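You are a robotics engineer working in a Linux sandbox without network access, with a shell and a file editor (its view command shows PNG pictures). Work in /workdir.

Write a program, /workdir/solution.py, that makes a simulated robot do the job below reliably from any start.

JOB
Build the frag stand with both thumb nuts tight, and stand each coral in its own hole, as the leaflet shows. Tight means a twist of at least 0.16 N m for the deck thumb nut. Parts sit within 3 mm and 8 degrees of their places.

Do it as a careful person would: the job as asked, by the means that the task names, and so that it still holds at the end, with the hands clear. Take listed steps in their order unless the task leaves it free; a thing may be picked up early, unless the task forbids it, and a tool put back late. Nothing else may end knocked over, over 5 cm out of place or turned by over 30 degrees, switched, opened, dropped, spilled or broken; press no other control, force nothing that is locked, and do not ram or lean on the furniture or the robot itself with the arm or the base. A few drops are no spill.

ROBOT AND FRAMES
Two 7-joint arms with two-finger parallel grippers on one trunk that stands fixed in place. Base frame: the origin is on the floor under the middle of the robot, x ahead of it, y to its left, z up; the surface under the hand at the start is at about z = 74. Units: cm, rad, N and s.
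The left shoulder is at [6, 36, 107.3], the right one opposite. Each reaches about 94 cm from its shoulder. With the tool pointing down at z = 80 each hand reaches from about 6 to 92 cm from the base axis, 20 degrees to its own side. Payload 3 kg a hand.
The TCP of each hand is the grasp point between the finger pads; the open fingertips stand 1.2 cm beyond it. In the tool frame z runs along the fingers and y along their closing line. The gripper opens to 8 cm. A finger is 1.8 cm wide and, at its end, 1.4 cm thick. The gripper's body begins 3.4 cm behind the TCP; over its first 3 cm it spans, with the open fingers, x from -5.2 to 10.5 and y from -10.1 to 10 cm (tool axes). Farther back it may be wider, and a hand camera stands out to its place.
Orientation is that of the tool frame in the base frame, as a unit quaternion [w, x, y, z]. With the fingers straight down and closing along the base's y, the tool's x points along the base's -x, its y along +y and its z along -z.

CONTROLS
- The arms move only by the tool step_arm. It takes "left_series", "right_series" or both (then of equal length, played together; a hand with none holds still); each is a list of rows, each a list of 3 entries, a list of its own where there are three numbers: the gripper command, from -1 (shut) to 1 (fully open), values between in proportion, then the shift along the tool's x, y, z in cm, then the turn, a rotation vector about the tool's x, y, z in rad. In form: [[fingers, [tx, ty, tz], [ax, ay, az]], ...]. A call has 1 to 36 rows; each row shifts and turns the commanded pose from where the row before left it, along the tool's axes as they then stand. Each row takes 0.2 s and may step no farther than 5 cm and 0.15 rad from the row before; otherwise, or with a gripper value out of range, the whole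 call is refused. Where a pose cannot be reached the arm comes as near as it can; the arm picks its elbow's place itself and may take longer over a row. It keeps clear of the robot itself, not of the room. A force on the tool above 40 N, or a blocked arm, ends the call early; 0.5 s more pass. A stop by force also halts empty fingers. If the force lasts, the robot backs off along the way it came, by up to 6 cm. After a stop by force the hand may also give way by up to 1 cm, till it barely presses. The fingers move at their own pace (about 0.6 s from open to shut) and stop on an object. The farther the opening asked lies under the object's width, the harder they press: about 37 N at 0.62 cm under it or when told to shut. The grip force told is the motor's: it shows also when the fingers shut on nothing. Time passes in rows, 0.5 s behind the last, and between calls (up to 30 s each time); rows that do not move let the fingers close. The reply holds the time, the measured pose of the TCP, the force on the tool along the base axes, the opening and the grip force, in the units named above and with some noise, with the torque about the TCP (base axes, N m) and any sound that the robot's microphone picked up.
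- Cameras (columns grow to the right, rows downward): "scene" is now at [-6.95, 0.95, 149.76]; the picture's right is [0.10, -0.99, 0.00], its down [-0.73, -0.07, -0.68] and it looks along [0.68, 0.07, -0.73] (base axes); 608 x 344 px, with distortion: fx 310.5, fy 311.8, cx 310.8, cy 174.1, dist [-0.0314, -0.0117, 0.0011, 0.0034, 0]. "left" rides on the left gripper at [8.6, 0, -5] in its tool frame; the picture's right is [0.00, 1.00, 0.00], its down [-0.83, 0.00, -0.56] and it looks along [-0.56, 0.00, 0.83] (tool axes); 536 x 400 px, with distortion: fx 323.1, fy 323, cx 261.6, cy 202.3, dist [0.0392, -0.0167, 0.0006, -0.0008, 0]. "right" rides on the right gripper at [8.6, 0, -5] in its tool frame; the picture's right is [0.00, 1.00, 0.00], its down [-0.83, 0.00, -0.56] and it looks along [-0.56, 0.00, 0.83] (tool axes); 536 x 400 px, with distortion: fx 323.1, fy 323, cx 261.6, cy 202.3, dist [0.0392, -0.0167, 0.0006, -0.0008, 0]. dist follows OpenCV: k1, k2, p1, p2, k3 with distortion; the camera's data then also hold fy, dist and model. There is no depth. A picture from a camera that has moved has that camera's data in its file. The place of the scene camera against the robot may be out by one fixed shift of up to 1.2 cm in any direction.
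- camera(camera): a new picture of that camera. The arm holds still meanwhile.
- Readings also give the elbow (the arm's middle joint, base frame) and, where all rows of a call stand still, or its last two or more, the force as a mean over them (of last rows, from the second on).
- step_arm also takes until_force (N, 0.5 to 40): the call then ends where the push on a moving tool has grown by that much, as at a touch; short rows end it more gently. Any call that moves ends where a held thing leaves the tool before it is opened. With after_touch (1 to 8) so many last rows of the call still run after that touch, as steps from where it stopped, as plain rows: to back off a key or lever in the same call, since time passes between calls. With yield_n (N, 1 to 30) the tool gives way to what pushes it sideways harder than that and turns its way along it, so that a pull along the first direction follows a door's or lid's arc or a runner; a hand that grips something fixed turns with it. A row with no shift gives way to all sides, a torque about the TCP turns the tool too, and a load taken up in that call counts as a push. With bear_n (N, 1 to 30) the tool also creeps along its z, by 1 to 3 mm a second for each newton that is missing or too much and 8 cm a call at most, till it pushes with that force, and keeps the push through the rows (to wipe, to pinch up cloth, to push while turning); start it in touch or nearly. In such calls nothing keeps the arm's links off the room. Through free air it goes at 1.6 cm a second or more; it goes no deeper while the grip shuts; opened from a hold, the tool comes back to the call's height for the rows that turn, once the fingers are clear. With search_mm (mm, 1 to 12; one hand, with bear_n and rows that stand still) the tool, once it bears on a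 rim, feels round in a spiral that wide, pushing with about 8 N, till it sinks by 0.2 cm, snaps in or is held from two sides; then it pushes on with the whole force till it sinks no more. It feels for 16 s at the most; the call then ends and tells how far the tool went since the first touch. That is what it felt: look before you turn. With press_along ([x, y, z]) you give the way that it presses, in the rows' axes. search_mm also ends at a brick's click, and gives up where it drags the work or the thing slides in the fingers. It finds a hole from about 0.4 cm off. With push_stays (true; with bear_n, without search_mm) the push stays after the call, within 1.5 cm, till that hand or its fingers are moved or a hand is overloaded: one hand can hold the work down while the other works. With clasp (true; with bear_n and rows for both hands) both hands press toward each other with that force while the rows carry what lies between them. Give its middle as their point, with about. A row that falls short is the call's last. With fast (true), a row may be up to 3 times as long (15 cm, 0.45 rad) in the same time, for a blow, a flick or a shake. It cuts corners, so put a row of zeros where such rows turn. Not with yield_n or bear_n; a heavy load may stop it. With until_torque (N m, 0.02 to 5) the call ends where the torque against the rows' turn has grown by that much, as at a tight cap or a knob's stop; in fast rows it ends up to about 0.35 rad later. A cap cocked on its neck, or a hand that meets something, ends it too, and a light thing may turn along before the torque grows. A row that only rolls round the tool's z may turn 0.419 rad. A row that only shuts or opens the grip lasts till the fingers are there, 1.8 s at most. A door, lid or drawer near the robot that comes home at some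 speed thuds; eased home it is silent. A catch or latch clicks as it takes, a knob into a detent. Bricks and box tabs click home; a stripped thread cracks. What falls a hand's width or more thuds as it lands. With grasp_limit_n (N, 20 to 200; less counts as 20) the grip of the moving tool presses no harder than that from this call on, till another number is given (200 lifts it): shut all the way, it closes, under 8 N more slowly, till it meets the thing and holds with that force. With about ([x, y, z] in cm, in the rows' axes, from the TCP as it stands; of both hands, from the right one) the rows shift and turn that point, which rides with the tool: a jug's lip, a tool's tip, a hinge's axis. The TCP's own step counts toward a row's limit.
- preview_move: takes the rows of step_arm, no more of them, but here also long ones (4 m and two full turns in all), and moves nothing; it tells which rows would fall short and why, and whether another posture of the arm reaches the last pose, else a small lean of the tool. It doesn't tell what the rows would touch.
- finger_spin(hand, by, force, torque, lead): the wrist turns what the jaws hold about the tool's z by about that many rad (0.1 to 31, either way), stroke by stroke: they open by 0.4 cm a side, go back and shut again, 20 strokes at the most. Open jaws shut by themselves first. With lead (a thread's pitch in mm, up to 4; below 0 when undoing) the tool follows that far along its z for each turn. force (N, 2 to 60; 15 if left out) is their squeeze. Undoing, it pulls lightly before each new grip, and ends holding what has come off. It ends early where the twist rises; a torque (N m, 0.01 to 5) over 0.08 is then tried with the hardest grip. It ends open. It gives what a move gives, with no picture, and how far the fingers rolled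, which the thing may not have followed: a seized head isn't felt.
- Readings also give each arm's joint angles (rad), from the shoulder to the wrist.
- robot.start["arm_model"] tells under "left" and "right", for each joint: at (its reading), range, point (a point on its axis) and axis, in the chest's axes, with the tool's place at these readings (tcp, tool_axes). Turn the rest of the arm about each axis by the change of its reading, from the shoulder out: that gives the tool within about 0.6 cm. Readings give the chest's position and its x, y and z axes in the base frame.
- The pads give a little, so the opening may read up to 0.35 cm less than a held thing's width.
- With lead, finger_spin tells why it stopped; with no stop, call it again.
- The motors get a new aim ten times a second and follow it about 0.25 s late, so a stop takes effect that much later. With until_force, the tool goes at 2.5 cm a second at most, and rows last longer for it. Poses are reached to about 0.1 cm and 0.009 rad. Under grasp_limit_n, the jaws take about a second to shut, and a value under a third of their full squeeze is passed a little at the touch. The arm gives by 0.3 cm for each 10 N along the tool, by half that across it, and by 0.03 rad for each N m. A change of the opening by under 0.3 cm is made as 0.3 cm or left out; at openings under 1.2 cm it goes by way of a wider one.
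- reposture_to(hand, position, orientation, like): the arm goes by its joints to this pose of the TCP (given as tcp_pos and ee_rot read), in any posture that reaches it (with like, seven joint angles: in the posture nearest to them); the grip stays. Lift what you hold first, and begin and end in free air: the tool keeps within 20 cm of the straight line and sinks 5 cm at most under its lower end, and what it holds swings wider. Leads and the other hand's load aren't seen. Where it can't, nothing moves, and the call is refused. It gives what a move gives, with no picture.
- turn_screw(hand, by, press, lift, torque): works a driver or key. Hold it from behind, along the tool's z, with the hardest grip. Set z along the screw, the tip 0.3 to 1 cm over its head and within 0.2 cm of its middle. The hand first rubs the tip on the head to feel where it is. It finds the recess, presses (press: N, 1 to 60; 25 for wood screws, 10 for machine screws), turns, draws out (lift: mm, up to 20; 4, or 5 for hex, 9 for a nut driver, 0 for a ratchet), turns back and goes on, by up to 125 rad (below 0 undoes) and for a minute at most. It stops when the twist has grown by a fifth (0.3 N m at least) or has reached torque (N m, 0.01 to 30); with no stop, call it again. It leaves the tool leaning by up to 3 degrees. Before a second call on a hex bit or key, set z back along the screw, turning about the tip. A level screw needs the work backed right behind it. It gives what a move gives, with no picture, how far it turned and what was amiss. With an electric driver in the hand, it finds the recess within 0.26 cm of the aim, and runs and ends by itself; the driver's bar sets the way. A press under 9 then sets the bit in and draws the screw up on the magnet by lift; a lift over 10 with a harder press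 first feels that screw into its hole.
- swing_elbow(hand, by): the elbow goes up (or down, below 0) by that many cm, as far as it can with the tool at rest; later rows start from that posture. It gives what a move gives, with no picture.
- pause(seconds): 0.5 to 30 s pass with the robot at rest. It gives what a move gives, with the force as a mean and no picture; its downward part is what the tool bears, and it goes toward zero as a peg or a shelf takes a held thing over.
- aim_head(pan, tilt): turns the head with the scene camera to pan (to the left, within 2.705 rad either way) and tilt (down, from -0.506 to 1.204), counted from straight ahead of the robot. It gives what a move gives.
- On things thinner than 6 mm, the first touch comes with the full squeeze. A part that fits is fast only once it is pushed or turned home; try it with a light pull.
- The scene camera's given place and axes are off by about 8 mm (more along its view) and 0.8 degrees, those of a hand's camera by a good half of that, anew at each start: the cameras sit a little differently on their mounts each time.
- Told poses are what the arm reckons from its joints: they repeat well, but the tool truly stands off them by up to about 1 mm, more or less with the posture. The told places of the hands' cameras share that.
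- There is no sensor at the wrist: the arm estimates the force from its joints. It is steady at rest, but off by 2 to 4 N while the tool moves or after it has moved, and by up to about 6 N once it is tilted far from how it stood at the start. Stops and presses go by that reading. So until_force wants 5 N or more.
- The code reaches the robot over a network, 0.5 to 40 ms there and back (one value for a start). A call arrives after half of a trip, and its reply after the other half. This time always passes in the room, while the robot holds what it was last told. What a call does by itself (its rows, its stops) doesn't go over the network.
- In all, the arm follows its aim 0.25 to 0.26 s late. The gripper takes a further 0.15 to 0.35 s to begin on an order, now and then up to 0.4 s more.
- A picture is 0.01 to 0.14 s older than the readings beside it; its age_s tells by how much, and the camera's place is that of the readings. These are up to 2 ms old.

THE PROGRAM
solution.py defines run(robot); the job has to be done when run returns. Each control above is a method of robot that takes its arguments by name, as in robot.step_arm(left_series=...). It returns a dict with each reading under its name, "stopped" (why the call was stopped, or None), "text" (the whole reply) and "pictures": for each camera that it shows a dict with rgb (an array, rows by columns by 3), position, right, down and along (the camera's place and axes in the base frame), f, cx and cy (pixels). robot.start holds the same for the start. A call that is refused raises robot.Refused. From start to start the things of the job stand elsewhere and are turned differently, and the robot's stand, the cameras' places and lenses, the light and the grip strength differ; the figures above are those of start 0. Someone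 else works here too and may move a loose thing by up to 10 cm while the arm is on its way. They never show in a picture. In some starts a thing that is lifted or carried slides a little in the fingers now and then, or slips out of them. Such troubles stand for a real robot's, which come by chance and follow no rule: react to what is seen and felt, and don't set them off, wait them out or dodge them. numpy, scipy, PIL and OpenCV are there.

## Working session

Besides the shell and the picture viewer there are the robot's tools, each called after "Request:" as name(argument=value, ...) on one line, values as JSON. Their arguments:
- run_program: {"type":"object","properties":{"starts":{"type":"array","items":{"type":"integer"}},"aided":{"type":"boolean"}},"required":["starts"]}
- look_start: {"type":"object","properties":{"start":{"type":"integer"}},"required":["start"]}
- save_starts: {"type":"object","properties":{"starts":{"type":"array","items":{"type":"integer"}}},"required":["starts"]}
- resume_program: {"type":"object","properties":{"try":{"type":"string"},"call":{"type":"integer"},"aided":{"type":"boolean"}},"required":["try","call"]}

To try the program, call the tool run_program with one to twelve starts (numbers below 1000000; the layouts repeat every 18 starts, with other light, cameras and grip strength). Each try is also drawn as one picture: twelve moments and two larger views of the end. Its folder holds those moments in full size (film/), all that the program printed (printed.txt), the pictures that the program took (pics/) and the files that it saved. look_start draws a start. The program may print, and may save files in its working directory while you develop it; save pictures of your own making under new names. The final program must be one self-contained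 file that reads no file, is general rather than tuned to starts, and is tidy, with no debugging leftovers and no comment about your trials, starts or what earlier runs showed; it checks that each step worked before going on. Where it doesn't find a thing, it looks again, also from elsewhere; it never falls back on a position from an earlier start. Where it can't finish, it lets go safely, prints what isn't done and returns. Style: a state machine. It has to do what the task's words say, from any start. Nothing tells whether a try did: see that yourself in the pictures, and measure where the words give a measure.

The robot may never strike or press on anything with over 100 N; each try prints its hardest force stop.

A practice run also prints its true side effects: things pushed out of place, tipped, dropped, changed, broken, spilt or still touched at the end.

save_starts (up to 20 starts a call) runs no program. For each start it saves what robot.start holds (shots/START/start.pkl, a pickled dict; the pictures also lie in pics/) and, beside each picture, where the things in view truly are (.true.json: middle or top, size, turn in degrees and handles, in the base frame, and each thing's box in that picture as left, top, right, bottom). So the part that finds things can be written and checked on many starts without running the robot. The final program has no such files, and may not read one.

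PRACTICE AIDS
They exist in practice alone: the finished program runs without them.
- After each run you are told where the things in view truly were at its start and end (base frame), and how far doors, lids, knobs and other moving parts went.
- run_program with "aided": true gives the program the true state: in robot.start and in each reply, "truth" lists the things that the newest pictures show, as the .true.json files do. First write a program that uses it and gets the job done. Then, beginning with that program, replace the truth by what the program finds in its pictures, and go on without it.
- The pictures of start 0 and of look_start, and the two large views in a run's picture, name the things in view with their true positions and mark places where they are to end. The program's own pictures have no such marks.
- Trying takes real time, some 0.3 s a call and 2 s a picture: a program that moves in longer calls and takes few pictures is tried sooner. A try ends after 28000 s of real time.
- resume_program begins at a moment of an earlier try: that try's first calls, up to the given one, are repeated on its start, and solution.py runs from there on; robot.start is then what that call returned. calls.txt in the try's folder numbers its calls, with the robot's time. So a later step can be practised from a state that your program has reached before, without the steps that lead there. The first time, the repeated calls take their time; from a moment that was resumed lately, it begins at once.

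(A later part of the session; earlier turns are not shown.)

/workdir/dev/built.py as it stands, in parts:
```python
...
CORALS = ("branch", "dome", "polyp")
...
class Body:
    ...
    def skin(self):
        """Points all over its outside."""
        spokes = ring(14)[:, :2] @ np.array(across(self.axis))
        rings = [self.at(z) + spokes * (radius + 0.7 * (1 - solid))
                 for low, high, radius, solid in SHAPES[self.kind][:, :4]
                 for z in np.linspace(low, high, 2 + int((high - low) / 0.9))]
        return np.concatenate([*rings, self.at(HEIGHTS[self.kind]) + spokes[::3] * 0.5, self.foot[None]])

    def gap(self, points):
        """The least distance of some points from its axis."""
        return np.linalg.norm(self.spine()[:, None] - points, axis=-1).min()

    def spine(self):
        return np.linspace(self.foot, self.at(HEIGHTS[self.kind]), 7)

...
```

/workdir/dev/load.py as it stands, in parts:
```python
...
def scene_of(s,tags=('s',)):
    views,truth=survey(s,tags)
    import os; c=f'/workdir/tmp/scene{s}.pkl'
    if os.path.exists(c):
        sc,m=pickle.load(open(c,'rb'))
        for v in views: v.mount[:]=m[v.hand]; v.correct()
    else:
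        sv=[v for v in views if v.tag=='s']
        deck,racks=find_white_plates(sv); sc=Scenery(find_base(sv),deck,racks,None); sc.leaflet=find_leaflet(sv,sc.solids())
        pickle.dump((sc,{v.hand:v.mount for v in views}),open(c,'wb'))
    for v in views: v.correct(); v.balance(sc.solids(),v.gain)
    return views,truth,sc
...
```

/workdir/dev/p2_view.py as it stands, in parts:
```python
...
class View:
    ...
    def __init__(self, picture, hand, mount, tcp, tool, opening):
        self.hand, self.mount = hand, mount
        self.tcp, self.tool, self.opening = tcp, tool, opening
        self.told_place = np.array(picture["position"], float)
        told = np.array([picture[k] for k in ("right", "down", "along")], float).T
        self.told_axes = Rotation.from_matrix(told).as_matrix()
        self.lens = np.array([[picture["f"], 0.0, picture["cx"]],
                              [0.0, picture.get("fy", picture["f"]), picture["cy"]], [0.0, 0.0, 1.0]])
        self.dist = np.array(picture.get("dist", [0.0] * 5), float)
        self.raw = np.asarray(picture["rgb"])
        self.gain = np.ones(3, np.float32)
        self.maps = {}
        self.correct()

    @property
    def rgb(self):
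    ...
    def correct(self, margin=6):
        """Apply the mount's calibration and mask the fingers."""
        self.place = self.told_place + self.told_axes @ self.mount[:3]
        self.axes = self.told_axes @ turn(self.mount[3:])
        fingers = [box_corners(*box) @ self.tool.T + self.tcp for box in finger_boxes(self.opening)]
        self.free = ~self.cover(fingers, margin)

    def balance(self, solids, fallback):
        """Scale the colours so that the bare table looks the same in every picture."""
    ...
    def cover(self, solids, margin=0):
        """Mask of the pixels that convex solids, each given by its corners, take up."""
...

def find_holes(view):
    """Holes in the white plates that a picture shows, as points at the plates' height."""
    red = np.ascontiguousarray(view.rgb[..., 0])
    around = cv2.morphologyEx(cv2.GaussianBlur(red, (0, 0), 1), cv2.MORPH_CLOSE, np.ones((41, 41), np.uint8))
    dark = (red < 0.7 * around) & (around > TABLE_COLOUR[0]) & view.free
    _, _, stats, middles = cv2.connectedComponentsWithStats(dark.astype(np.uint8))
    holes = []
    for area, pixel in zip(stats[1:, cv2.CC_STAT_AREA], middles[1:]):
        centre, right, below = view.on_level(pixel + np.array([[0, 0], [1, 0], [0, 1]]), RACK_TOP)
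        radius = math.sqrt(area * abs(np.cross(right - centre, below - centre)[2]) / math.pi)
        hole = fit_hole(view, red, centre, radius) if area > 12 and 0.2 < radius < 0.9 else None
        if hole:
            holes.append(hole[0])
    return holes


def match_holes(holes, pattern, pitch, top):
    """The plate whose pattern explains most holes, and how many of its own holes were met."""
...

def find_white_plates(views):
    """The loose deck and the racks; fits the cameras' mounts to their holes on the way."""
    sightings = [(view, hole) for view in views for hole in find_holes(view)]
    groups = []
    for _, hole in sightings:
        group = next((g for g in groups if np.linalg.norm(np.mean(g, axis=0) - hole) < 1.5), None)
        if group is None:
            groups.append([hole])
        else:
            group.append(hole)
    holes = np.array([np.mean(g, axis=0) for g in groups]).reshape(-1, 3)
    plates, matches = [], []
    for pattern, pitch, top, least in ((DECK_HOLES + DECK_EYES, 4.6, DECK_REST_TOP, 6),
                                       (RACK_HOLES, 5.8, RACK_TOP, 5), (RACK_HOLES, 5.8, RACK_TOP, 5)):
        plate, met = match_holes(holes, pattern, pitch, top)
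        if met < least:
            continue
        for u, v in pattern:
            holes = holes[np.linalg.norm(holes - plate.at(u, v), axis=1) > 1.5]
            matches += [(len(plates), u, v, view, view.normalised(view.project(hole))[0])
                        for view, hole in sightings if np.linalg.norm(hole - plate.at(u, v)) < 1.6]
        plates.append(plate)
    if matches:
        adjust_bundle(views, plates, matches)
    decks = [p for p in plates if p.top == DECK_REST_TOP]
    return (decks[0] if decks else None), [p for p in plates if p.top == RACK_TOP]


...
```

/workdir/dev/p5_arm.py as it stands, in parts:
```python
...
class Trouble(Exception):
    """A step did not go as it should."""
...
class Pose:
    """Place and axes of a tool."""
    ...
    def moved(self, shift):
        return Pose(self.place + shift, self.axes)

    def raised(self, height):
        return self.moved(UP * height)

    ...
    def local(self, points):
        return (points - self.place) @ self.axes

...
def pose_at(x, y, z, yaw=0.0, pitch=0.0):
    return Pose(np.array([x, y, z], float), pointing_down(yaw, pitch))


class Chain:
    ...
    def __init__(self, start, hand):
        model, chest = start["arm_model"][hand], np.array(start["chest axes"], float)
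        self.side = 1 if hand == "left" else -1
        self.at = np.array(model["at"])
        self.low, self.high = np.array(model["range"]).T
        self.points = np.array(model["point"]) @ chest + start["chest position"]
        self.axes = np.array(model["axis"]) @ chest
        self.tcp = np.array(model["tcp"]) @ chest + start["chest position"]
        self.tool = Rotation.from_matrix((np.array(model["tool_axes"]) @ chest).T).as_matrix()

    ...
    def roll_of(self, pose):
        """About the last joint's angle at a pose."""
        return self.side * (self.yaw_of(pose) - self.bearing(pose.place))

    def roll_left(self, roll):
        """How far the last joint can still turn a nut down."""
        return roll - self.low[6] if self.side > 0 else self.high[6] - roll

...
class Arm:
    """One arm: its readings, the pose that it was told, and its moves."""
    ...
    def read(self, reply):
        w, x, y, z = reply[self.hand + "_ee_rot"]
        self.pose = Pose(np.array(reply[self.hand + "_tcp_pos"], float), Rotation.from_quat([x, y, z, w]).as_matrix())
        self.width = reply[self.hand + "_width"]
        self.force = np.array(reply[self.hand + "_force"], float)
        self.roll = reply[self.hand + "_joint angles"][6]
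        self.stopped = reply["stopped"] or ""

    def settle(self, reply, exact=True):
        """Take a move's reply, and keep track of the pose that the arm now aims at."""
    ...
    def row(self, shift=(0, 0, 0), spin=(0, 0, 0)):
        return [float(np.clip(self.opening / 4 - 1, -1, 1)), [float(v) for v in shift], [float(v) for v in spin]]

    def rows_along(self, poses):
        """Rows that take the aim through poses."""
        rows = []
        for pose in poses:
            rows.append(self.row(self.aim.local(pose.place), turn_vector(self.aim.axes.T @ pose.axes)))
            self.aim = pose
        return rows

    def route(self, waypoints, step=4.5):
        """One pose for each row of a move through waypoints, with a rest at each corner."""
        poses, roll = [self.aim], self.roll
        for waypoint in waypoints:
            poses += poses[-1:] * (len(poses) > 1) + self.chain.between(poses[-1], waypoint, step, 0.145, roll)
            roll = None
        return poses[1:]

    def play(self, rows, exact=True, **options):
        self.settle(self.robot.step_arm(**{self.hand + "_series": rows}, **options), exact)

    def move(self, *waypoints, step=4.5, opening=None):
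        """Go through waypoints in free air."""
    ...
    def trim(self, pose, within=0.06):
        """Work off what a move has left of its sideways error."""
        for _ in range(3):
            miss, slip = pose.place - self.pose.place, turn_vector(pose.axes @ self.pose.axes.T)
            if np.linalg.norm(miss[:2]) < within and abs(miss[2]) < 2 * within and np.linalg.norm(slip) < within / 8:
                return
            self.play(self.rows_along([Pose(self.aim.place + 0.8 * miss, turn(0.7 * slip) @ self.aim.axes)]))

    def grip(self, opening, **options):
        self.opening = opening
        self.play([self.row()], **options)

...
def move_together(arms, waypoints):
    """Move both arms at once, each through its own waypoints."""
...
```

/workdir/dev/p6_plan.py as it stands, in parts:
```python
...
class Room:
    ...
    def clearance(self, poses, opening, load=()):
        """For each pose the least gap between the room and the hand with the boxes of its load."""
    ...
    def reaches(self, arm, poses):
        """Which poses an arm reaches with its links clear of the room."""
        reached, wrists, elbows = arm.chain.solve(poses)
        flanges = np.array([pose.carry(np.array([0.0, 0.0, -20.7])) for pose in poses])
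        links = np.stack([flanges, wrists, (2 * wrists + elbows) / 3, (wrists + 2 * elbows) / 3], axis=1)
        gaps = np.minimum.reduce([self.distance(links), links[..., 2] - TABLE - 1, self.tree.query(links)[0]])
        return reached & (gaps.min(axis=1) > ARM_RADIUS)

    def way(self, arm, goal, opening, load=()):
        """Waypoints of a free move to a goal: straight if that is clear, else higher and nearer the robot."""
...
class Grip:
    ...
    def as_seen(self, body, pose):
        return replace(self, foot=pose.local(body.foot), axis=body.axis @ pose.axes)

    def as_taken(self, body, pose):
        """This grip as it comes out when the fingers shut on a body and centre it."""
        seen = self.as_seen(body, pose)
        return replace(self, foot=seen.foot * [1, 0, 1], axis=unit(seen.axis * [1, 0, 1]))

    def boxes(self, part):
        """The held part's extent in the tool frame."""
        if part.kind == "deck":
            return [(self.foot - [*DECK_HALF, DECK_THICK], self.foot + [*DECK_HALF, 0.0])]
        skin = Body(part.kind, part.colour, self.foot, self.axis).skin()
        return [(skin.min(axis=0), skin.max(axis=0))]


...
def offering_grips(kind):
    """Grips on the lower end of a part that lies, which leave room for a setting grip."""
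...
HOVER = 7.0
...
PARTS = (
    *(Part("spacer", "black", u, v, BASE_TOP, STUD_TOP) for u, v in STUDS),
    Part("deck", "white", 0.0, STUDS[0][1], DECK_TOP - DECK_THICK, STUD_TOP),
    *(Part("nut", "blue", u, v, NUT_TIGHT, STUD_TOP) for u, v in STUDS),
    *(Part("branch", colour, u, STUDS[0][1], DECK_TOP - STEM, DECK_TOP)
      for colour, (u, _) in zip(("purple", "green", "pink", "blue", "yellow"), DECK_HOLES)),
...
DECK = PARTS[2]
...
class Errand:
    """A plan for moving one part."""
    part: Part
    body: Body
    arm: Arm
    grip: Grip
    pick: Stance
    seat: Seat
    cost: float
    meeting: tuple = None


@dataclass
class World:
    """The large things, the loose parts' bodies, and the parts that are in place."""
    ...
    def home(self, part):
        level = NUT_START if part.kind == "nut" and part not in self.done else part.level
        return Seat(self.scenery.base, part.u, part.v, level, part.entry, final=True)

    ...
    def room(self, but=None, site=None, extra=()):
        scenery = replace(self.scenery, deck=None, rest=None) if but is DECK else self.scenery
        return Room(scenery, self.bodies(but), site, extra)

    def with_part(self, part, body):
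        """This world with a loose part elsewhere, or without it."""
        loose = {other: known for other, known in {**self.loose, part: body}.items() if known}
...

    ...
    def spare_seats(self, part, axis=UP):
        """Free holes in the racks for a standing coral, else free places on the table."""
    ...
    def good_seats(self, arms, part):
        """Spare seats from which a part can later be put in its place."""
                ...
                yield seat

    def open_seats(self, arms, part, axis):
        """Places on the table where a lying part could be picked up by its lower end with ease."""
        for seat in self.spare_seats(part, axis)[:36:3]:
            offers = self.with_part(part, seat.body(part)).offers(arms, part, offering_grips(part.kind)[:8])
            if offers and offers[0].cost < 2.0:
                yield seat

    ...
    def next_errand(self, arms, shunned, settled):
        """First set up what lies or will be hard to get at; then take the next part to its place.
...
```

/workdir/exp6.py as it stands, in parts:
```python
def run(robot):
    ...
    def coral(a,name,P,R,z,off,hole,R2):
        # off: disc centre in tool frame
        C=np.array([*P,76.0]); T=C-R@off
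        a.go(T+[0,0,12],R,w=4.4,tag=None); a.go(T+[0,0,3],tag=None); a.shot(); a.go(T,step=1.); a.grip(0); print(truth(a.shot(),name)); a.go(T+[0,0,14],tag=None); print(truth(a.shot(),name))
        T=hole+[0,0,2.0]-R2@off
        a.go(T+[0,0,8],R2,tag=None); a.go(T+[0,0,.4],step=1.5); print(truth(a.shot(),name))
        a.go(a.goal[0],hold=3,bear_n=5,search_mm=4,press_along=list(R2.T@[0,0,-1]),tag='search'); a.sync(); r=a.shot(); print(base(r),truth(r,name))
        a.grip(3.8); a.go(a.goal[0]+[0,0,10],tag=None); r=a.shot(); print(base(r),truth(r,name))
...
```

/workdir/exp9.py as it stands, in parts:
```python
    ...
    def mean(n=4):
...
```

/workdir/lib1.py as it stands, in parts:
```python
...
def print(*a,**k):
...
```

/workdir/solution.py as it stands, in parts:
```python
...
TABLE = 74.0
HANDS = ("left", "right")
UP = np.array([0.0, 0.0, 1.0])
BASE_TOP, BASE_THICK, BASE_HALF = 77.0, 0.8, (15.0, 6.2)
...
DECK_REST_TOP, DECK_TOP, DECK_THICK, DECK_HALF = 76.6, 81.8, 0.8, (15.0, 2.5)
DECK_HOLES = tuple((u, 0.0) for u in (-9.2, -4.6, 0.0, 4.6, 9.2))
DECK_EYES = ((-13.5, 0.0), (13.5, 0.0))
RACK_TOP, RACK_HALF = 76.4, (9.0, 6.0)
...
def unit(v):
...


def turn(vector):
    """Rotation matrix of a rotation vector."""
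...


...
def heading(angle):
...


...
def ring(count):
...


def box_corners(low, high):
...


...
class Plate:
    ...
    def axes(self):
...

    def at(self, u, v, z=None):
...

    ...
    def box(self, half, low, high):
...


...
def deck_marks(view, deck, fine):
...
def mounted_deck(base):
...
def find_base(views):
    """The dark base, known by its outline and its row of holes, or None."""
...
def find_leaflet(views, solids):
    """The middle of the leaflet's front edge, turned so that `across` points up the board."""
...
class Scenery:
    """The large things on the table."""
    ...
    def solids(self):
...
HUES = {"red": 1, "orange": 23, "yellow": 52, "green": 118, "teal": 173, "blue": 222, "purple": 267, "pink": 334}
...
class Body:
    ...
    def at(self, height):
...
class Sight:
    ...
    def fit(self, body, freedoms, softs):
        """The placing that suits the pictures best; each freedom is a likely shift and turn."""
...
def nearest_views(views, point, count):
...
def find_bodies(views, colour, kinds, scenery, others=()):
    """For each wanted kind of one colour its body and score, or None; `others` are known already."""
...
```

```bash
cd /workdir && python3 - <<'EOF'
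p='dev/p6_plan.py'; s=open(p).read()
s=s.replace('''        for seat in self.spare_seats(part, axis)[:36:3]:
            offers = self.with_part(part, seat.body(part)).offers(arms, part, offering_grips(part.kind)[:8])
''','''        grips = [grip for grip in offering_grips(part.kind) if 0 < grip.lean < 150]
        for seat in self.spare_seats(part, axis)[:30]:
            offers = self.with_part(part, seat.body(part)).offers(arms, part, grips)
''')
open(p,'w').write(s)
EOF
cat > dev/p7_job.py <<'EOF'
# ---------------------------------------------------------------- finding everything

def both_sides(*poses):
    return [(pose_at(x, y, z, yaw, pitch), pose_at(x, -y, z, -yaw, pitch)) for x, y, z, yaw, pitch in poses]


# Each tour is a list of poses for the left and the right hand; later tours look from elsewhere.
TOURS = (
    both_sides((44, 40, 108, 0, -0.3), (42, 17, 103, -0.4, -0.2), (56, 22, 102, -1.2, -0.1),
               (73, 22, 104, -1.0, -0.2), (70, 46, 112, 0.25, -0.25), (56, 30, 103, 1.1, -0.1))
    + [(pose_at(66, 4, 106, 0, -0.35), pose_at(52, -48, 108, -0.5, -0.3)),
       (pose_at(52, 48, 108, 0.5, -0.3), pose_at(50, -2, 106, 0, -0.35))],
    both_sides((36, 46, 100, 0, -0.2), (36, 20, 98, -0.7, -0.3), (50, 20, 98, -1.5, 0.0), (66, 21, 104, -1.5, -0.3),
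               (76, 34, 106, -0.5, -0.5), (64, 48, 100, 1.3, -0.2), (48, 48, 100, 1.5, -0.2)),
    both_sides((40, 30, 118, 0, -0.5), (50, 24, 116, -0.5, -0.7), (66, 36, 116, 0, -0.7), (56, 50, 116, 0.9, -0.6)))
PARKED = dict(zip(HANDS, both_sides((38, 50, 108, 0, 0))[0]))


def find_deck(views, base):
    """The deck, on its spacers or wherever it has come to lie, or None."""
    sources = [(view, deck_marks, view.free) for view in views]
    if track(mounted_deck(base), sources, (0.25,))[1] > 0.3:
        return mounted_deck(base)
    fits = []
    for top in (DECK_REST_TOP, TABLE + DECK_THICK, BASE_TOP + DECK_THICK, 79.5):
        holes = merge_holes([hole for view in views for hole in find_holes(view, top)])
        deck, met = match_holes(holes, DECK_HOLES + DECK_EYES, 4.6, top)
        if met >= 5:
            fits.append(track(deck, sources))
    return max(fits, key=lambda fit: fit[1])[0] if fits else None


def find_scenery(views, known):
    """The large things, or None; what is known from earlier is looked for where it was."""
    base = find_base(views)
    if not base:
        return None
    if known:
        racks = [track(rack, [(view, rack_marks, view.free) for view in views], (0.5, 0.25, 0.25)) for rack in known.racks]
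        racks = [rack for rack, share in racks if share > 0.15]
        racks = racks if len(racks) == 2 else find_white_plates(views)[1]
        scenery = Scenery(base, find_deck(views, base), racks, None, known.rest)
    else:
        deck, racks = find_white_plates(views, calibrate=True)
        scenery = Scenery(find_base(views) or base, deck, racks, None, deck and replace(deck, top=deck.top - DECK_THICK))
    scenery.leaflet = find_leaflet(views, scenery.solids())
    return scenery if scenery.deck else None


def stands_at(views, body, scenery):
    """Whether the pictures show a part standing where it should."""
    seen, score = refine(nearest_views(views, body.middle, 5), body, scenery)
    return score > 0.55 and np.linalg.norm(seen.foot - body.foot) < 0.45


def find_world(views, scenery, done, ghosts):
    """The world as the pictures show it; `ghosts` are bodies that a close look did not bear out."""
    world = World(scenery, {}, {part for part in done if part.kind not in CORALS})
    if scenery.mounted:
        world.done |= set(PARTS[:PARTS.index(DECK) + 1])
        world.done |= {part for part in PARTS if part.kind in CORALS
                       and stands_at(views, world.home(part).body(part), scenery)}
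    for colour in (*HUES, "black"):
        parts = [part for part in PARTS if part.colour == colour and part not in world.done]
        others = [body for body in world.bodies() + ghosts if colour in (body.colour, "black")]
        fits = find_bodies(views, colour, [part.kind for part in parts], scenery, others) if parts else []
        for kind in {part.kind for part in parts}:
            alike = [part for part in parts if part.kind == kind]
            bodies = [fit[0] for fit in fits if fit and fit[0].kind == kind]
            pairings = (list(zip(order, bodies)) for order in itertools.permutations(alike))
            world.loose.update(min(pairings, key=lambda pairs: sum(
                body.gap(scenery.base.at(part.u, part.v)) for part, body in pairs)))
    return world


# ---------------------------------------------------------------- the job

MOST_TROUBLES = 24
TIGHT, FREE_TURNS, STROKE = 0.25, 5.3, 5.2


class Job:
    """The state machine: each state is a method that does one step and returns the next state."""

    def __init__(self, robot):
        self.robot = robot
        self.arms = [Arm(robot, hand) for hand in HANDS]
        self.world = None
        self.surveyed = False
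        self.errand = None
        self.held = False
        self.shunned, self.settled, self.ghosts = collections.defaultdict(list), set(), []
        self.turned = collections.defaultdict(float)

    def run(self):
        state, troubles = self.survey, 0
        while state:
            try:
                state = state()
            except (Trouble, self.robot.Refused) as trouble:
                print(f"{state.__name__}: {trouble}")
                troubles += 1
                state = self.recover if troubles < MOST_TROUBLES else self.finish if troubles < MOST_TROUBLES + 2 else None
        missing = [str(part) for part in PARTS if not self.world or part not in self.world.done]
        print("Not done: " + ", ".join(missing) if missing else "The stand is built and every coral stands in its hole.")

    # ------------------------------------------------------------ helpers

    def load(self, arm):
        """The boxes, in the tool frame, of what a hand holds."""
        return self.errand.grip.boxes(self.errand.part) if self.held and self.errand.arm is arm else []

    def travel(self, arm, goal, opening=None):
        """Go by a free way to a pose."""
        opening = arm.opening if opening is None else opening
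        load = self.load(arm)
        arm.parked = False
        arm.move(*self.world.room().way(arm, goal, arm.width if load else max(opening, arm.width), load), opening=opening)

    def park(self, arm):
        if not arm.parked:
            self.travel(arm, PARKED[arm.hand])
            arm.parked = True

    def other(self, arm):
        return self.arms[1 - self.arms.index(arm)]

    def look(self, arm):
        """A picture from a hand, with the small parts and the hand's load marked."""
        things = [body.skin() for body in self.world.bodies()]
        if self.load(arm):
            part, grip = self.errand.part, self.errand.grip
            things.append(arm.pose.carry(box_corners(*grip.boxes(part)[0])) if part is DECK else grip.body(part, arm.pose).skin())
        view = arm.look(self.world.scenery.solids() + things)
        view.clear = view.free & ~view.cover(things, 4)
        return view

    def follow(self, plate, view, least=0.15):
        """Bring the place of the stand, a rack or the loose deck up to date from a picture."""
        scenery = self.world.scenery
        if plate is scenery.base:
            deck = [scenery.deck.box(DECK_HALF, DECK_TOP - DECK_THICK, DECK_TOP)] if scenery.mounted else []
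            sources = [(view, base_marks, view.clear & ~view.cover(deck, 4))]
            sources += [(view, lambda view, base, fine: deck_marks(view, mounted_deck(base), fine), view.clear)] * len(deck)
        else:
            sources = [(view, deck_marks if plate is scenery.deck else rack_marks, view.clear)]
        seen, share = max((track(plate, sources, reaches) for reaches in ((0.4, 0.25, 0.25), (1.2, 0.55, 0.25, 0.25))),
                          key=lambda fit: fit[1])
        if share < least:
            raise Trouble("a plate is not where it was")
        plate.follow(seen)
        if scenery.mounted:
            scenery.deck.follow(mounted_deck(scenery.base))

    def check_hold(self):
        arm, grip = self.errand.arm, self.errand.grip
        if abs(arm.width - grip.width) > 0.35:
            raise Trouble(f"the {arm.hand} hand does not hold the {self.errand.part} as it should")

    def height(self):
        """How far the held part is above its seat."""
        return self.errand.arm.pose.carry(self.errand.grip.foot)[2] - self.errand.seat.level

    def tour(self, poses):
        views = []
        for pair in poses:
            move_together(self.arms, [[pose] for pose in pair])
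            views += [arm.look(self.world.scenery.solids() if self.world else []) for arm in self.arms]
        return views

    def calibrate(self, views, scenery):
        """Add close pictures of the racks, and fit the cameras' mounts again."""
        self.world = World(scenery, {}, set())
        for rack in scenery.racks:
            arm = self.arms[rack.y < 0]
            for yaw in (-0.9, 0.9):
                pose = pose_at(rack.x, rack.y, 87.0, yaw)
                pose = pose.moved(-1.5 * heading(yaw))
                if self.world.room().reaches(arm, [pose])[0] and self.world.room().clearance([pose], 8.0)[0] > 2:
                    self.park(self.other(arm))
                    self.travel(arm, pose)
                    views.append(arm.look(scenery.solids()))
        self.world = None

    # ------------------------------------------------------------ states

    def survey(self):
        """Look over the whole table; look again from elsewhere as long as something is missing."""
        views, known = [], self.world
        for poses in TOURS:
            for arm in self.arms:
                arm.opening = 8.0
                if self.world:
                    self.park(arm)
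                arm.parked = False
            views += self.tour(poses)
            scenery = find_scenery(views, known and known.scenery)
            if scenery and not self.world:
                self.calibrate(views, scenery)
                scenery = find_scenery(views, None)
            if scenery:
                for view in views:
                    view.balance(scenery.solids(), view.gain)
                self.world = find_world(views, scenery, known.done if known else set(), self.ghosts)
                if all(part in self.world.loose or part in self.world.done or part is DECK for part in PARTS):
                    self.settled = {part for part in self.settled if known and part in known.loose and part in self.world.loose
                                    and np.linalg.norm(known.loose[part].middle - self.world.loose[part].middle) < 0.7}
                    self.surveyed = True
                    return self.choose
                self.ghosts = []
        print("survey: not everything can be found")
        return self.finish

    def choose(self):
        """Plan the next errand; when none is left, look everything over once more."""
        self.errand = None
        if len(self.world.done) == len(PARTS):
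            return self.finish if self.surveyed else self.survey
        self.errand = self.world.next_errand(self.arms, self.shunned, self.settled)
        if not self.errand:
            raise Trouble("no way to go on was found")
        self.surveyed = False
        return self.approach

    def sight_part(self, views):
        """Fit the errand's part anew in close pictures, and aim the grip at it; gives how far it is off."""
        errand, world = self.errand, self.world
        if errand.part is DECK:
            self.follow(world.scenery.deck, views[-1])
            body, closing = world.body(DECK), world.scenery.deck.axes[:, 1]
            closing = closing * np.sign(closing @ errand.pick.pose.axes[:, 1])
        else:
            (body, score), closing = refine(views, errand.body, world.scenery), errand.pick.pose.axes[:, 1]
            if score < 0.6:
                self.ghosts += [errand.body] * (score < 0.3)
                raise Trouble(f"the {errand.part} is not where it was")
            world.loose[errand.part] = body
        shift = np.linalg.norm(body.spine() - errand.body.spine(), axis=1).max()
        errand.body, errand.pick.pose = body, errand.grip.pose(body, closing)
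        return shift

    def approach(self):
        """Go over the part and look at it closely."""
        errand, arm = self.errand, self.errand.arm
        self.park(self.other(arm))
        self.travel(arm, errand.pick.pose.raised(HOVER), errand.pick.opening)
        errand.views = [self.look(arm)]
        return self.take if self.sight_part(errand.views) < 0.7 else self.choose

    def take(self):
        """Come down round the part, shut the fingers and lift it."""
        errand, arm, world = self.errand, self.errand.arm, self.world
        arm.move(errand.pick.pose.raised(2.2), step=2.0)
        errand.views.append(self.look(arm))
        if self.sight_part(errand.views) > 0.7:
            arm.move(arm.aim.raised(HOVER - 2.2))
            return self.choose
        arm.move(errand.pick.pose.raised(1.5))
        arm.trim(errand.pick.pose.raised(1.5))
        arm.feel(arm.aim.raised(-1.5), 8.0, 0.4)
        if np.linalg.norm(arm.pose.place - errand.pick.pose.place) > 0.3:
            raise Trouble(f"the {arm.hand} hand met something beside the {errand.part}")
        arm.trim(errand.pick.pose, 0.09)
        errand.grip = errand.grip.as_taken(errand.body, arm.pose)
        arm.grip(0.0)
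        self.check_hold()
        way_out = world.way_out(errand.body)
        world.loose.pop(errand.part, None)
        if errand.part is DECK:
            world.scenery.deck = None
        if errand.part.kind == "nut" and np.linalg.norm(errand.body.foot - world.home(errand.part).body(errand.part).foot) < 1.0:
            return self.tighten
        self.held = True
        if way_out.any():
            arm.feel(arm.aim.moved(way_out + UP * 0.2), 10.0, 0.4)
        arm.feel(arm.aim.raised(2.0), 12.0, 0.5)
        arm.move(arm.aim.raised(HOVER - 2.0), step=2.5)
        self.check_hold()
        return self.pass_on if errand.meeting else self.carry

    def pass_on(self):
        """Present the part to the other hand, which takes it by its upper end."""
        errand, giver = self.errand, self.errand.arm
        taker, part = self.other(giver), errand.part
        first, second, grip = errand.meeting
        self.travel(giver, first)
        self.check_hold()
        backs = [second.moved(-back * second.axes[:, 2]) for back in (2 * HOVER, HOVER)]
        self.travel(taker, backs[0], grip.width + 2.5)
        taker.move(backs[1], step=2.5)
        body = errand.grip.body(part, giver.pose)
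        views = [self.look(giver), self.look(taker)]
        body = self.sight_load(views)
        pose = grip.pose(body, second.axes[:, 1])
        near = pose.moved(-1.5 * pose.axes[:, 2])
        taker.move(near, step=1.5)
        taker.trim(near)
        taker.feel(pose, 8.0, 0.4)
        taker.trim(pose, 0.09)
        grip = grip.as_taken(body, taker.pose)
        taker.grip(0.0)
        if abs(taker.width - grip.width) > 0.35:
            taker.move(backs[0], step=2.0, opening=grip.width + 2.5)
            raise Trouble(f"the {taker.hand} hand did not get the {part}")
        self.errand = Errand(part, body, taker, grip, None, None, 0.0)
        giver.grip(errand.grip.width + 1.5)
        giver.move(giver.aim.moved(-HOVER * giver.aim.axes[:, 2]), step=2.0)
        self.park(giver)
        self.check_hold()
        self.errand.seat = next((seat for seat in self.world.good_seats(self.arms, part)
                                 if self.world.puts(taker, part, grip, seat)), None)
        if not self.errand.seat:
            raise Trouble(f"there is no spare place for the {part}")
        return self.carry

    def sight_load(self, views):
        errand = self.errand
        return errand.grip.body(errand.part, errand.arm.pose)

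    def carry(self):
        """Take the part over its seat."""
        errand, arm = self.errand, self.errand.arm
        puts = self.world.puts(arm, errand.part, errand.grip, errand.seat)
        if not puts:
            raise Trouble(f"there is no room to set down the {errand.part}")
        errand.put = min(puts, key=lambda put: put.cost + 0.08 * abs(arm.chain.roll_of(put.pose) - arm.roll))
        errand.tries = 0
        self.travel(arm, errand.put.pose.raised(errand.seat.entry - errand.seat.level + 5.0))
        self.check_hold()
        return self.line_up

    def line_up(self):
        """Look at the seat and the held part, and bring the part just over the seat."""
        errand, arm, seat = self.errand, self.errand.arm, self.errand.seat
        for height in (5.0, 2.2)[errand.tries > 0:]:
            arm.move(errand.put.pose.raised(seat.entry - seat.level + height), step=1.5)
            view = self.look(arm)
            self.check_hold()
            closing = errand.put.pose.axes[:, 1]
            if seat.plate:
                self.follow(seat.plate, view)
            if errand.part is DECK:
                closing = seat.plate.axes[:, 1] * np.sign(seat.plate.axes[:, 1] @ closing)
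            else:
                errand.grip = errand.grip.as_seen(self.sight_load([view]), arm.pose)
            errand.put.pose = errand.grip.pose(seat.body(errand.part), closing)
        start = errand.put.pose.raised(seat.entry - seat.level + 0.6)
        arm.move(start, step=0.8)
        arm.trim(start, 0.04)
        errand.tries += 1
        return self.start_nut if errand.part.kind == "nut" and seat.final else self.set_down

    def set_down(self):
        """Lower the part until it bears; on a rim, feel round for the way in."""
        errand, arm, seat = self.errand, self.errand.arm, self.errand.seat
        depth = seat.entry - seat.level
        arm.lower(depth + 1.3, lambda: self.height() < depth + 0.2)
        self.check_hold()
        for force in (6, 9):
            if self.height() > 0.6 and (force == 6 or self.height() < depth - 0.4):
                search = {"search_mm": 4} if self.height() > depth - 0.4 else {"yield_n": 3}
                arm.play([arm.row()] * 4, exact=False, bear_n=force, press_along=list(-arm.pose.axes[2]), **search)
                self.check_hold()
        if self.height() < 0.6:
            return self.let_go
        return self.back_off

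    def back_off(self):
        """The part has not gone in: lift it and try again."""
        errand, arm, seat = self.errand, self.errand.arm, self.errand.seat
        arm.feel(arm.aim.raised(seat.entry - seat.level - self.height() + 1.0), 12.0, 0.5)
        if errand.tries >= 3:
            raise Trouble(f"the {errand.part} does not go into its place")
        return self.line_up

    def start_nut(self):
        """Touch the stud with the nut, at and round the aim, until it sinks onto the thread."""
        arm, start, heights = self.errand.arm, self.errand.arm.aim, []
        offsets = [np.zeros(3), *(0.2 * ring(5)), *(0.38 * ring(7))]
        for offset in offsets:
            if heights:
                arm.move(start.moved(offset), step=0.5)
                arm.trim(start.moved(offset))
            arm.lower(1.7, lambda: self.height() < 0.6)
            self.check_hold()
            heights.append(self.height())
            if heights[-1] < max(0.17, max(heights) - 0.22):
                self.held = False
                return self.tighten
            arm.move(arm.aim.raised(start.place[2] - arm.aim.place[2]))
        return self.back_off

    def tighten(self):
        """Run the nut down in long strokes, then turn it until the twist shows that it is tight."""
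        errand, arm = self.errand, self.errand.arm
        sweep = [Pose(arm.pose.place, turn(UP * angle) @ arm.pose.axes) for angle in np.arange(0, math.tau, 0.2)]
        stroke = STROKE if self.world.room(site=arm.pose.place - UP * 2).clearance(sweep, 3.2).min() > 0.4 else 1.2
        while self.turned[errand.part] < FREE_TURNS * math.tau - 0.5:
            angle = min(stroke, arm.chain.roll_left(arm.roll) - 0.25, FREE_TURNS * math.tau - self.turned[errand.part])
            arm.grip(0.0)
            self.check_hold()
            self.turned[errand.part] += angle
            if not arm.screw(angle, 0.1 / math.tau):
                self.turned[errand.part] = math.inf
            arm.grip(3.2)
            back = stroke if self.turned[errand.part] < FREE_TURNS * math.tau - 0.5 else stroke / 2
            arm.screw(-min(back, STROKE + 0.25 - arm.chain.roll_left(arm.roll)), 0.0)
        stops = 0
        for _ in range(12):
            arm.settle(self.robot.finger_spin(hand=arm.hand, by=1.5 if stops else 6.0, lead=1.0, torque=TIGHT), exact=False)
            arm.opening = arm.width
            stops = stops + 1 if "twist" in arm.stopped else 0
            if stops == 2:
                return self.let_go
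        raise Trouble("a nut does not come tight")

    def let_go(self):
        """Open the fingers, rise, and see that the part stands where it should."""
        errand, arm, world = self.errand, self.errand.arm, self.world
        part, seat = errand.part, errand.seat or world.home(errand.part)
        if self.held:
            arm.grip(errand.put.opening)
            self.held = False
        arm.feel(arm.aim.raised(2.5), 10.0, 0.5)
        arm.move(arm.aim.raised(HOVER - 2.5), step=2.5)
        if seat.final:
            world.done.add(part)
        elif part is not DECK:
            world.loose[part] = seat.body(part)
        if part is DECK:
            world.scenery.deck = mounted_deck(seat.plate) if seat.final else replace(seat.plate, top=DECK_REST_TOP)
        view = self.look(arm)
        if seat.plate and part is not DECK or seat.final:
            self.follow(seat.plate, view)
        if part.kind in CORALS and seat.final and not stands_at([view], world.body(part), world.scenery):
            world.done.remove(part)
            raise Trouble(f"the {part} does not stand in its hole")
        self.settled.discard(part)
        if not seat.final and seat.axis[2] > 0.99:
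            self.settled.add(part)
        return self.choose

    def recover(self):
        """Get clear, put down what is held, and look over the table anew."""
        errand = self.errand
        if errand:
            arm = errand.arm
            self.shunned[errand.part].append((arm.hand, errand.grip.lean))
            self.held = self.held and arm.width > 0.5
            if not self.held and arm.opening < 0.5:
                arm.grip(max(arm.width + 0.9, 3.0))
            if arm.pose.place[2] < 89:
                arm.aim = arm.pose
                arm.feel(arm.aim.raised(min(HOVER, 90 - arm.pose.place[2])), 12.0, 0.5)
            if self.held:
                errand.grip.width = arm.width
                self.park(self.other(arm))
                seats = self.world.spare_seats(errand.part) if errand.seat is None or errand.seat.final else []
                seats += self.world.spare_seats(errand.part, unit(arm.pose.axes @ errand.grip.axis + [1e-3, 0, 0]))
                errand.seat = next((seat for seat in seats if self.world.puts(arm, errand.part, errand.grip, seat)), None)
                if errand.seat:
                    return self.carry
        self.errand = None
        return self.survey

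    def finish(self):
        """Let go of anything held, and take the hands clear."""
        if self.held:
            arm = self.errand.arm
            arm.lower(arm.pose.place[2] - TABLE, lambda: True)
            arm.grip(arm.width + 1.0)
            self.held = False
            arm.move(arm.aim.raised(HOVER))
        for arm in self.arms:
            if self.world:
                self.park(arm)
        return None


def run(robot):
    Job(robot).run()
EOF
python3 - <<'EOF'
p='/workdir/dev/p5_arm.py'; s=open(p).read()
s=s.replace('''    def grip(self, opening, **options):''','''    def feel(self, pose, force, step):
        """Go slowly towards a pose until the tool meets a force; tells whether it got there."""
        poses = self.route([pose], step)
        for first in range(0, len(poses), 36):
            self.play(self.rows_along(poses[first:first + 36]), until_force=force)
            if self.stopped:
                return False
        return True

    def lower(self, depth, expected):
        """Go down by up to a depth until the tool bears; an unexpected stop has to come twice."""
        bottom = self.aim.raised(-depth)
        for _ in range(4):
            before = self.pose.place[2]
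            if self.feel(bottom, 5.0, 0.22) or expected() or before - self.pose.place[2] < 0.15:
                return

    def screw(self, angle, lead):
        """Roll round the tool's z, following a lead per rad; tells whether the roll was free."""
        count = math.ceil(abs(angle) / 0.41)
        poses = [Pose(self.aim.carry(UP * lead * a), self.aim.axes @ turn(UP * a)) for a in np.linspace(0, angle, count + 1)[1:]]
        if poses:
            self.play(self.rows_along(poses), **({"until_torque": 0.25} if lead else {}))
        return not self.stopped

    def grip(self, opening, **options):''')
open(p,'w').write(s)
p='/workdir/dev/p2_view.py'; s=open(p).read()
s=s.replace('''def find_holes(view):
    """Holes in the white plates that a picture shows, as points at the plates' height."""''','''def find_holes(view, level=RACK_TOP):
    """Holes in the white plates that a picture shows, as points at the plates' height."""''').replace("[0, 1]]), RACK_TOP)","[0, 1]]), level)")
old=s[s.index('def find_white_plates'):s.index('    plates, matches = [], []')]
s=s.replace(old,'''def merge_holes(holes):
    """One place for each hole, out of the sightings in several pictures."""
    groups = []
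    for hole in holes:
        group = next((g for g in groups if np.linalg.norm(np.mean(g, axis=0) - hole) < 1.5), None)
        if group is None:
            groups.append([hole])
        else:
            group.append(hole)
    return np.array([np.mean(g, axis=0) for g in groups]).reshape(-1, 3)


def find_white_plates(views, calibrate=False):
    """The deck on its rest and the racks; can fit the cameras' mounts to their holes on the way."""
    sightings = [(view, hole) for view in views for hole in find_holes(view)]
    holes = merge_holes([hole for _, hole in sightings])
''').replace("    if matches:\n        adjust_bundle","    if calibrate and matches:\n        adjust_bundle")
s=s.replace("        self.maps = {}\n        self.correct()\n","        self.maps = {}\n        self.correct()\n        self.clear = self.free\n")
open(p,'w').write(s)
p='/workdir/dev/p6_plan.py'; s=open(p).read()
s=s.replace("    meeting: tuple = None\n","    meeting: tuple = None\n    put: Stance = None\n    views: list = None\n    tries: int = 0\n")
open(p,'w').write(s)
p='/workdir/dev/load.py'; s=open(p).read()
s=s.replace("find_white_plates(sv)","find_white_plates(sv,True)")
open(p,'w').write(s)
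EOF
cat > dev/debug.py <<'EOF'


# ---------------------------------------------------------------- DEV LOGGING (not part of the solution)
import pickle as _pk, time as _time, copy as _copy, sys as _sys, traceback as _tb
np.set_printoptions(precision=2, suppress=True, linewidth=200)
_log = open('log.txt', 'w'); _dump = open('views.pkl', 'wb'); _D = dict(t=0.0, truth=None, job=None, state='', calls=0, pics=0)
def _L(*a):
    _log.write('%6.1f c%d ' % (_D['t'], _D['calls']) + ' '.join(str(x) for x in a).replace('np.float64', '') + '\n'); _log.flush()
class _Proxy:
    def __init__(s, r):
        s._r = r; s.Refused = r.Refused; s.start = dict(r.start)
        if 'arm_model' not in s.start:
            rep = r.pause(seconds=.5); s.start.update(rep); s.start.update(_MODEL)
    def __getattr__(s, name):
        f = getattr(s._r, name)
        def call(**kw):
            _D['calls'] += 1
            rep = f(**kw); _D['t'] = rep.get('time_s', _D['t'])
            if name == 'camera':
                _D['truth'] = rep.get('truth'); return rep
            hs = [h for h in HANDS if h + '_series' in kw or kw.get('hand') == h]
            extra = [l for l in rep['text'].split('\n') if l and not l.startswith(('left', 'right', 'chest', 'head', 'time', 'stopped', 'truth'))]
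            opts = {k: v for k, v in kw.items() if not k.endswith('series') and k not in ('press_along', 'hand')}
            st = (rep['stopped'] or '').replace("the force on the tool changed by as much as was asked; the commanded pose now lies on the row's line, as far along as the tool got", 'TOUCH')
            _L('   .', name[:4], *[f"{h[0]} n{len(kw.get(h + '_series', []))} p{rep[h + '_tcp_pos']} f{rep[h + '_force']} w{rep[h + '_width']} q7 {rep[h + '_joint angles'][6]}" for h in hs], opts or '', st[:150], str(extra)[:200] if extra else '')
            return rep
        return call
def _name(p): return {'spacer': 'deck spacer', 'nut': 'deck thumb nut', 'deck': 'upper deck'}.get(p.kind, f'{p.colour} {p.kind} coral')
def _true(name, near=None):
    T = [t for t in (_D['truth'] or []) if t['name'] == name]
    return min(T, key=lambda t: 0 if near is None else np.linalg.norm(near - t['centre'])) if T else None
def _cmp(body, part):
    t = _true(_name(part), body.middle)
    return f"err {body.middle - t['centre']} tilt {math.degrees(body.tilt):.0f}/{t['tilt']}" if t else 'no truth'
_look0 = Arm.look
def _look(s, solids):
    v = _look0(s, solids); j = _D['job']; e = j.errand
    rec = dict(state=_D['state'], call=_D['calls'], t=_D['t'], hand=v.hand, tcp=v.tcp, tool=v.tool, width=v.opening, mount=v.mount.copy(), gain=v.gain, truth=_D['truth'],
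               png=cv2.imencode('.png', v.raw)[1], cam=dict(position=v.told_place, right=v.told_axes[:, 0], down=v.told_axes[:, 1], along=v.told_axes[:, 2], f=v.lens[0, 0], fy=v.lens[1, 1], cx=v.lens[0, 2], cy=v.lens[1, 2], dist=v.dist),
               held=j.held, part=e and PARTS.index(e.part), arm=e and e.arm.hand, grip=e and (e.grip.foot, e.grip.axis, e.grip.width), body=e and (e.body.foot, e.body.axis), world=_plain(j.world),
               arms=[(a.pose.place, a.pose.axes, a.width) for a in j.arms])
    _pk.dump(rec, _dump); _dump.flush(); _L('   pic', _D['pics'], v.hand); _D['pics'] += 1
    return v
Arm.look = _look
def _plain(w):
    if not w: return None
    P = lambda p: p and (p.x, p.y, p.yaw, p.top); sc = w.scenery
    return dict(base=P(sc.base), deck=P(sc.deck), racks=[P(r) for r in sc.racks], leaflet=P(sc.leaflet), rest=P(sc.rest), loose={PARTS.index(p): (b.foot, b.axis) for p, b in w.loose.items()}, done=[PARTS.index(p) for p in w.done])
_track0 = track
def track(plate, sources, reaches=(1.0, 0.5, 0.25, 0.25)):
    r = _track0(plate, sources, reaches); _D['share'] = _D.get('share', [])[-1:] + [round(float(r[1]), 2)]; return r
_refine0 = refine
def refine(*a, **k):
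    r = _refine0(*a, **k); _D['score'] = round(float(r[1]), 2); return r
def _wrap(name, after=None, state=True):
    f = getattr(Job, name)
    def g(s, *a, **k):
        _D['job'] = s; c0 = _time.process_time()
        if state: _D['state'] = name; _L('==', name, s.errand.part if s.errand else '')
        try: r = f(s, *a, **k)
        except Exception as x:
            if state: _L('!! TROUBLE', name, x, 'score', _D.get('score'), 'share', _D.get('share'))
            if not isinstance(x, (Trouble, s.robot.Refused)): _L(_tb.format_exc())
            raise
        if after: after(s, r, *a)
        if state and _time.process_time() - c0 > 4: _L('   cpu %.0f' % (_time.process_time() - c0))
        return r
    g.__name__ = name; setattr(Job, name, g)
def _a_choose(s, r):
    e = s.errand
    if e: _L('   plan', e.part, e.arm.hand, 'lean', e.grip.lean, 'cost %.1f' % e.cost, 'open', e.pick.opening, 'at', e.body.foot, 'tilt %.0f' % math.degrees(e.body.tilt), 'MEET' if e.meeting else 'home' if e.seat.final else ('RACK' if e.seat.plate else 'TABLE', e.seat.body(e.part).foot))
def _a_survey(s, r):
    if s.world: _L('   world', s.world.scenery, 'done', len(s.world.done), 'mounts', [a.mount * [1, 1, 1, 100, 100, 100] for a in s.arms], '\n', [(str(p)[:12], b.foot, round(b.tilt, 1)) for p, b in s.world.loose.items()])
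def _a_sight(s, r, views): _L('   sight shift %.2f' % r, 'score', _D.get('score'), _cmp(s.errand.body, s.errand.part) if s.errand.part is not DECK else '')
def _a_follow(s, r, plate, *a):
    t = _true('frag stand base' if plate is s.world.scenery.base else 'upper deck' if plate is s.world.scenery.deck else 'coral holder', plate.at(0, 0))
    _L('   follow', np.array([plate.x, plate.y, math.degrees(plate.yaw)]), 'share', _D['share'], t and (np.array([plate.x, plate.y]) - t['centre'][:2], t['yaw']))
def _a_load(s, r, views):
    e = s.errand; _L('   load', _cmp(r, e.part), 'moved', e.arm.pose.local(r.foot) - e.grip.foot, r.axis @ e.arm.pose.axes - e.grip.axis)
def _a_down(s, r): _L('   height %.2f' % s.height(), '->', r.__name__)
def _a_letgo(s, r):
    e = s.errand; _L('   placed', 'score', _D.get('score'), _cmp(e.seat.body(e.part), e.part) if e.seat and e.part is not DECK else '')
def _a_carry(s, r): _L('   put cost %.1f' % s.errand.put.cost, 'open', s.errand.put.opening)
for _n in ('approach', 'take', 'pass_on', 'line_up', 'back_off', 'tighten', 'recover', 'finish'): _wrap(_n)
_wrap('choose', _a_choose); _wrap('survey', _a_survey); _wrap('set_down', _a_down); _wrap('start_nut', _a_down); _wrap('let_go', _a_letgo); _wrap('carry', _a_carry)
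_wrap('sight_part', _a_sight, False); _wrap('follow', _a_follow, False); _wrap('sight_load', _a_load, False)
def run(robot):
    Job(_Proxy(robot)).run()
EOF
cat > dev/build.sh <<'EOF'
#!/bin/bash
# build.sh [debug]
cd /workdir; cat dev/p[0-9]*.py > solution.py
if [ "$1" = debug ]; then cat dev/debug.py >> solution.py; python3 - >> solution.py <<'E'
import pickle
s=pickle.load(open('/workdir/shots/0/start.pkl','rb')); print('_MODEL =',repr({k:s[k] for k in('arm_model','chest position','chest axes')}))
E
[ -n "$2" ] && cat $2 >> solution.py
fi
python3 -c "import ast;ast.parse(open('/workdir/solution.py').read())"; wc -l solution.py
EOF
chmod +x dev/build.sh; dev/build.sh debug; python3 -m pyflakes solution.py 2>&1 | head; python3 tmp/plan_all.py 64
```

```text
2100 solution.py
python3.13: No module named pyflakes
start 64 layout 10
   26s pur.pol l90 1.0 TABLE | pur.pol l90 1.0 HANDOVER [50.  0. 92.] ASIDE | blu.nut r10 0.5 TABLE
```

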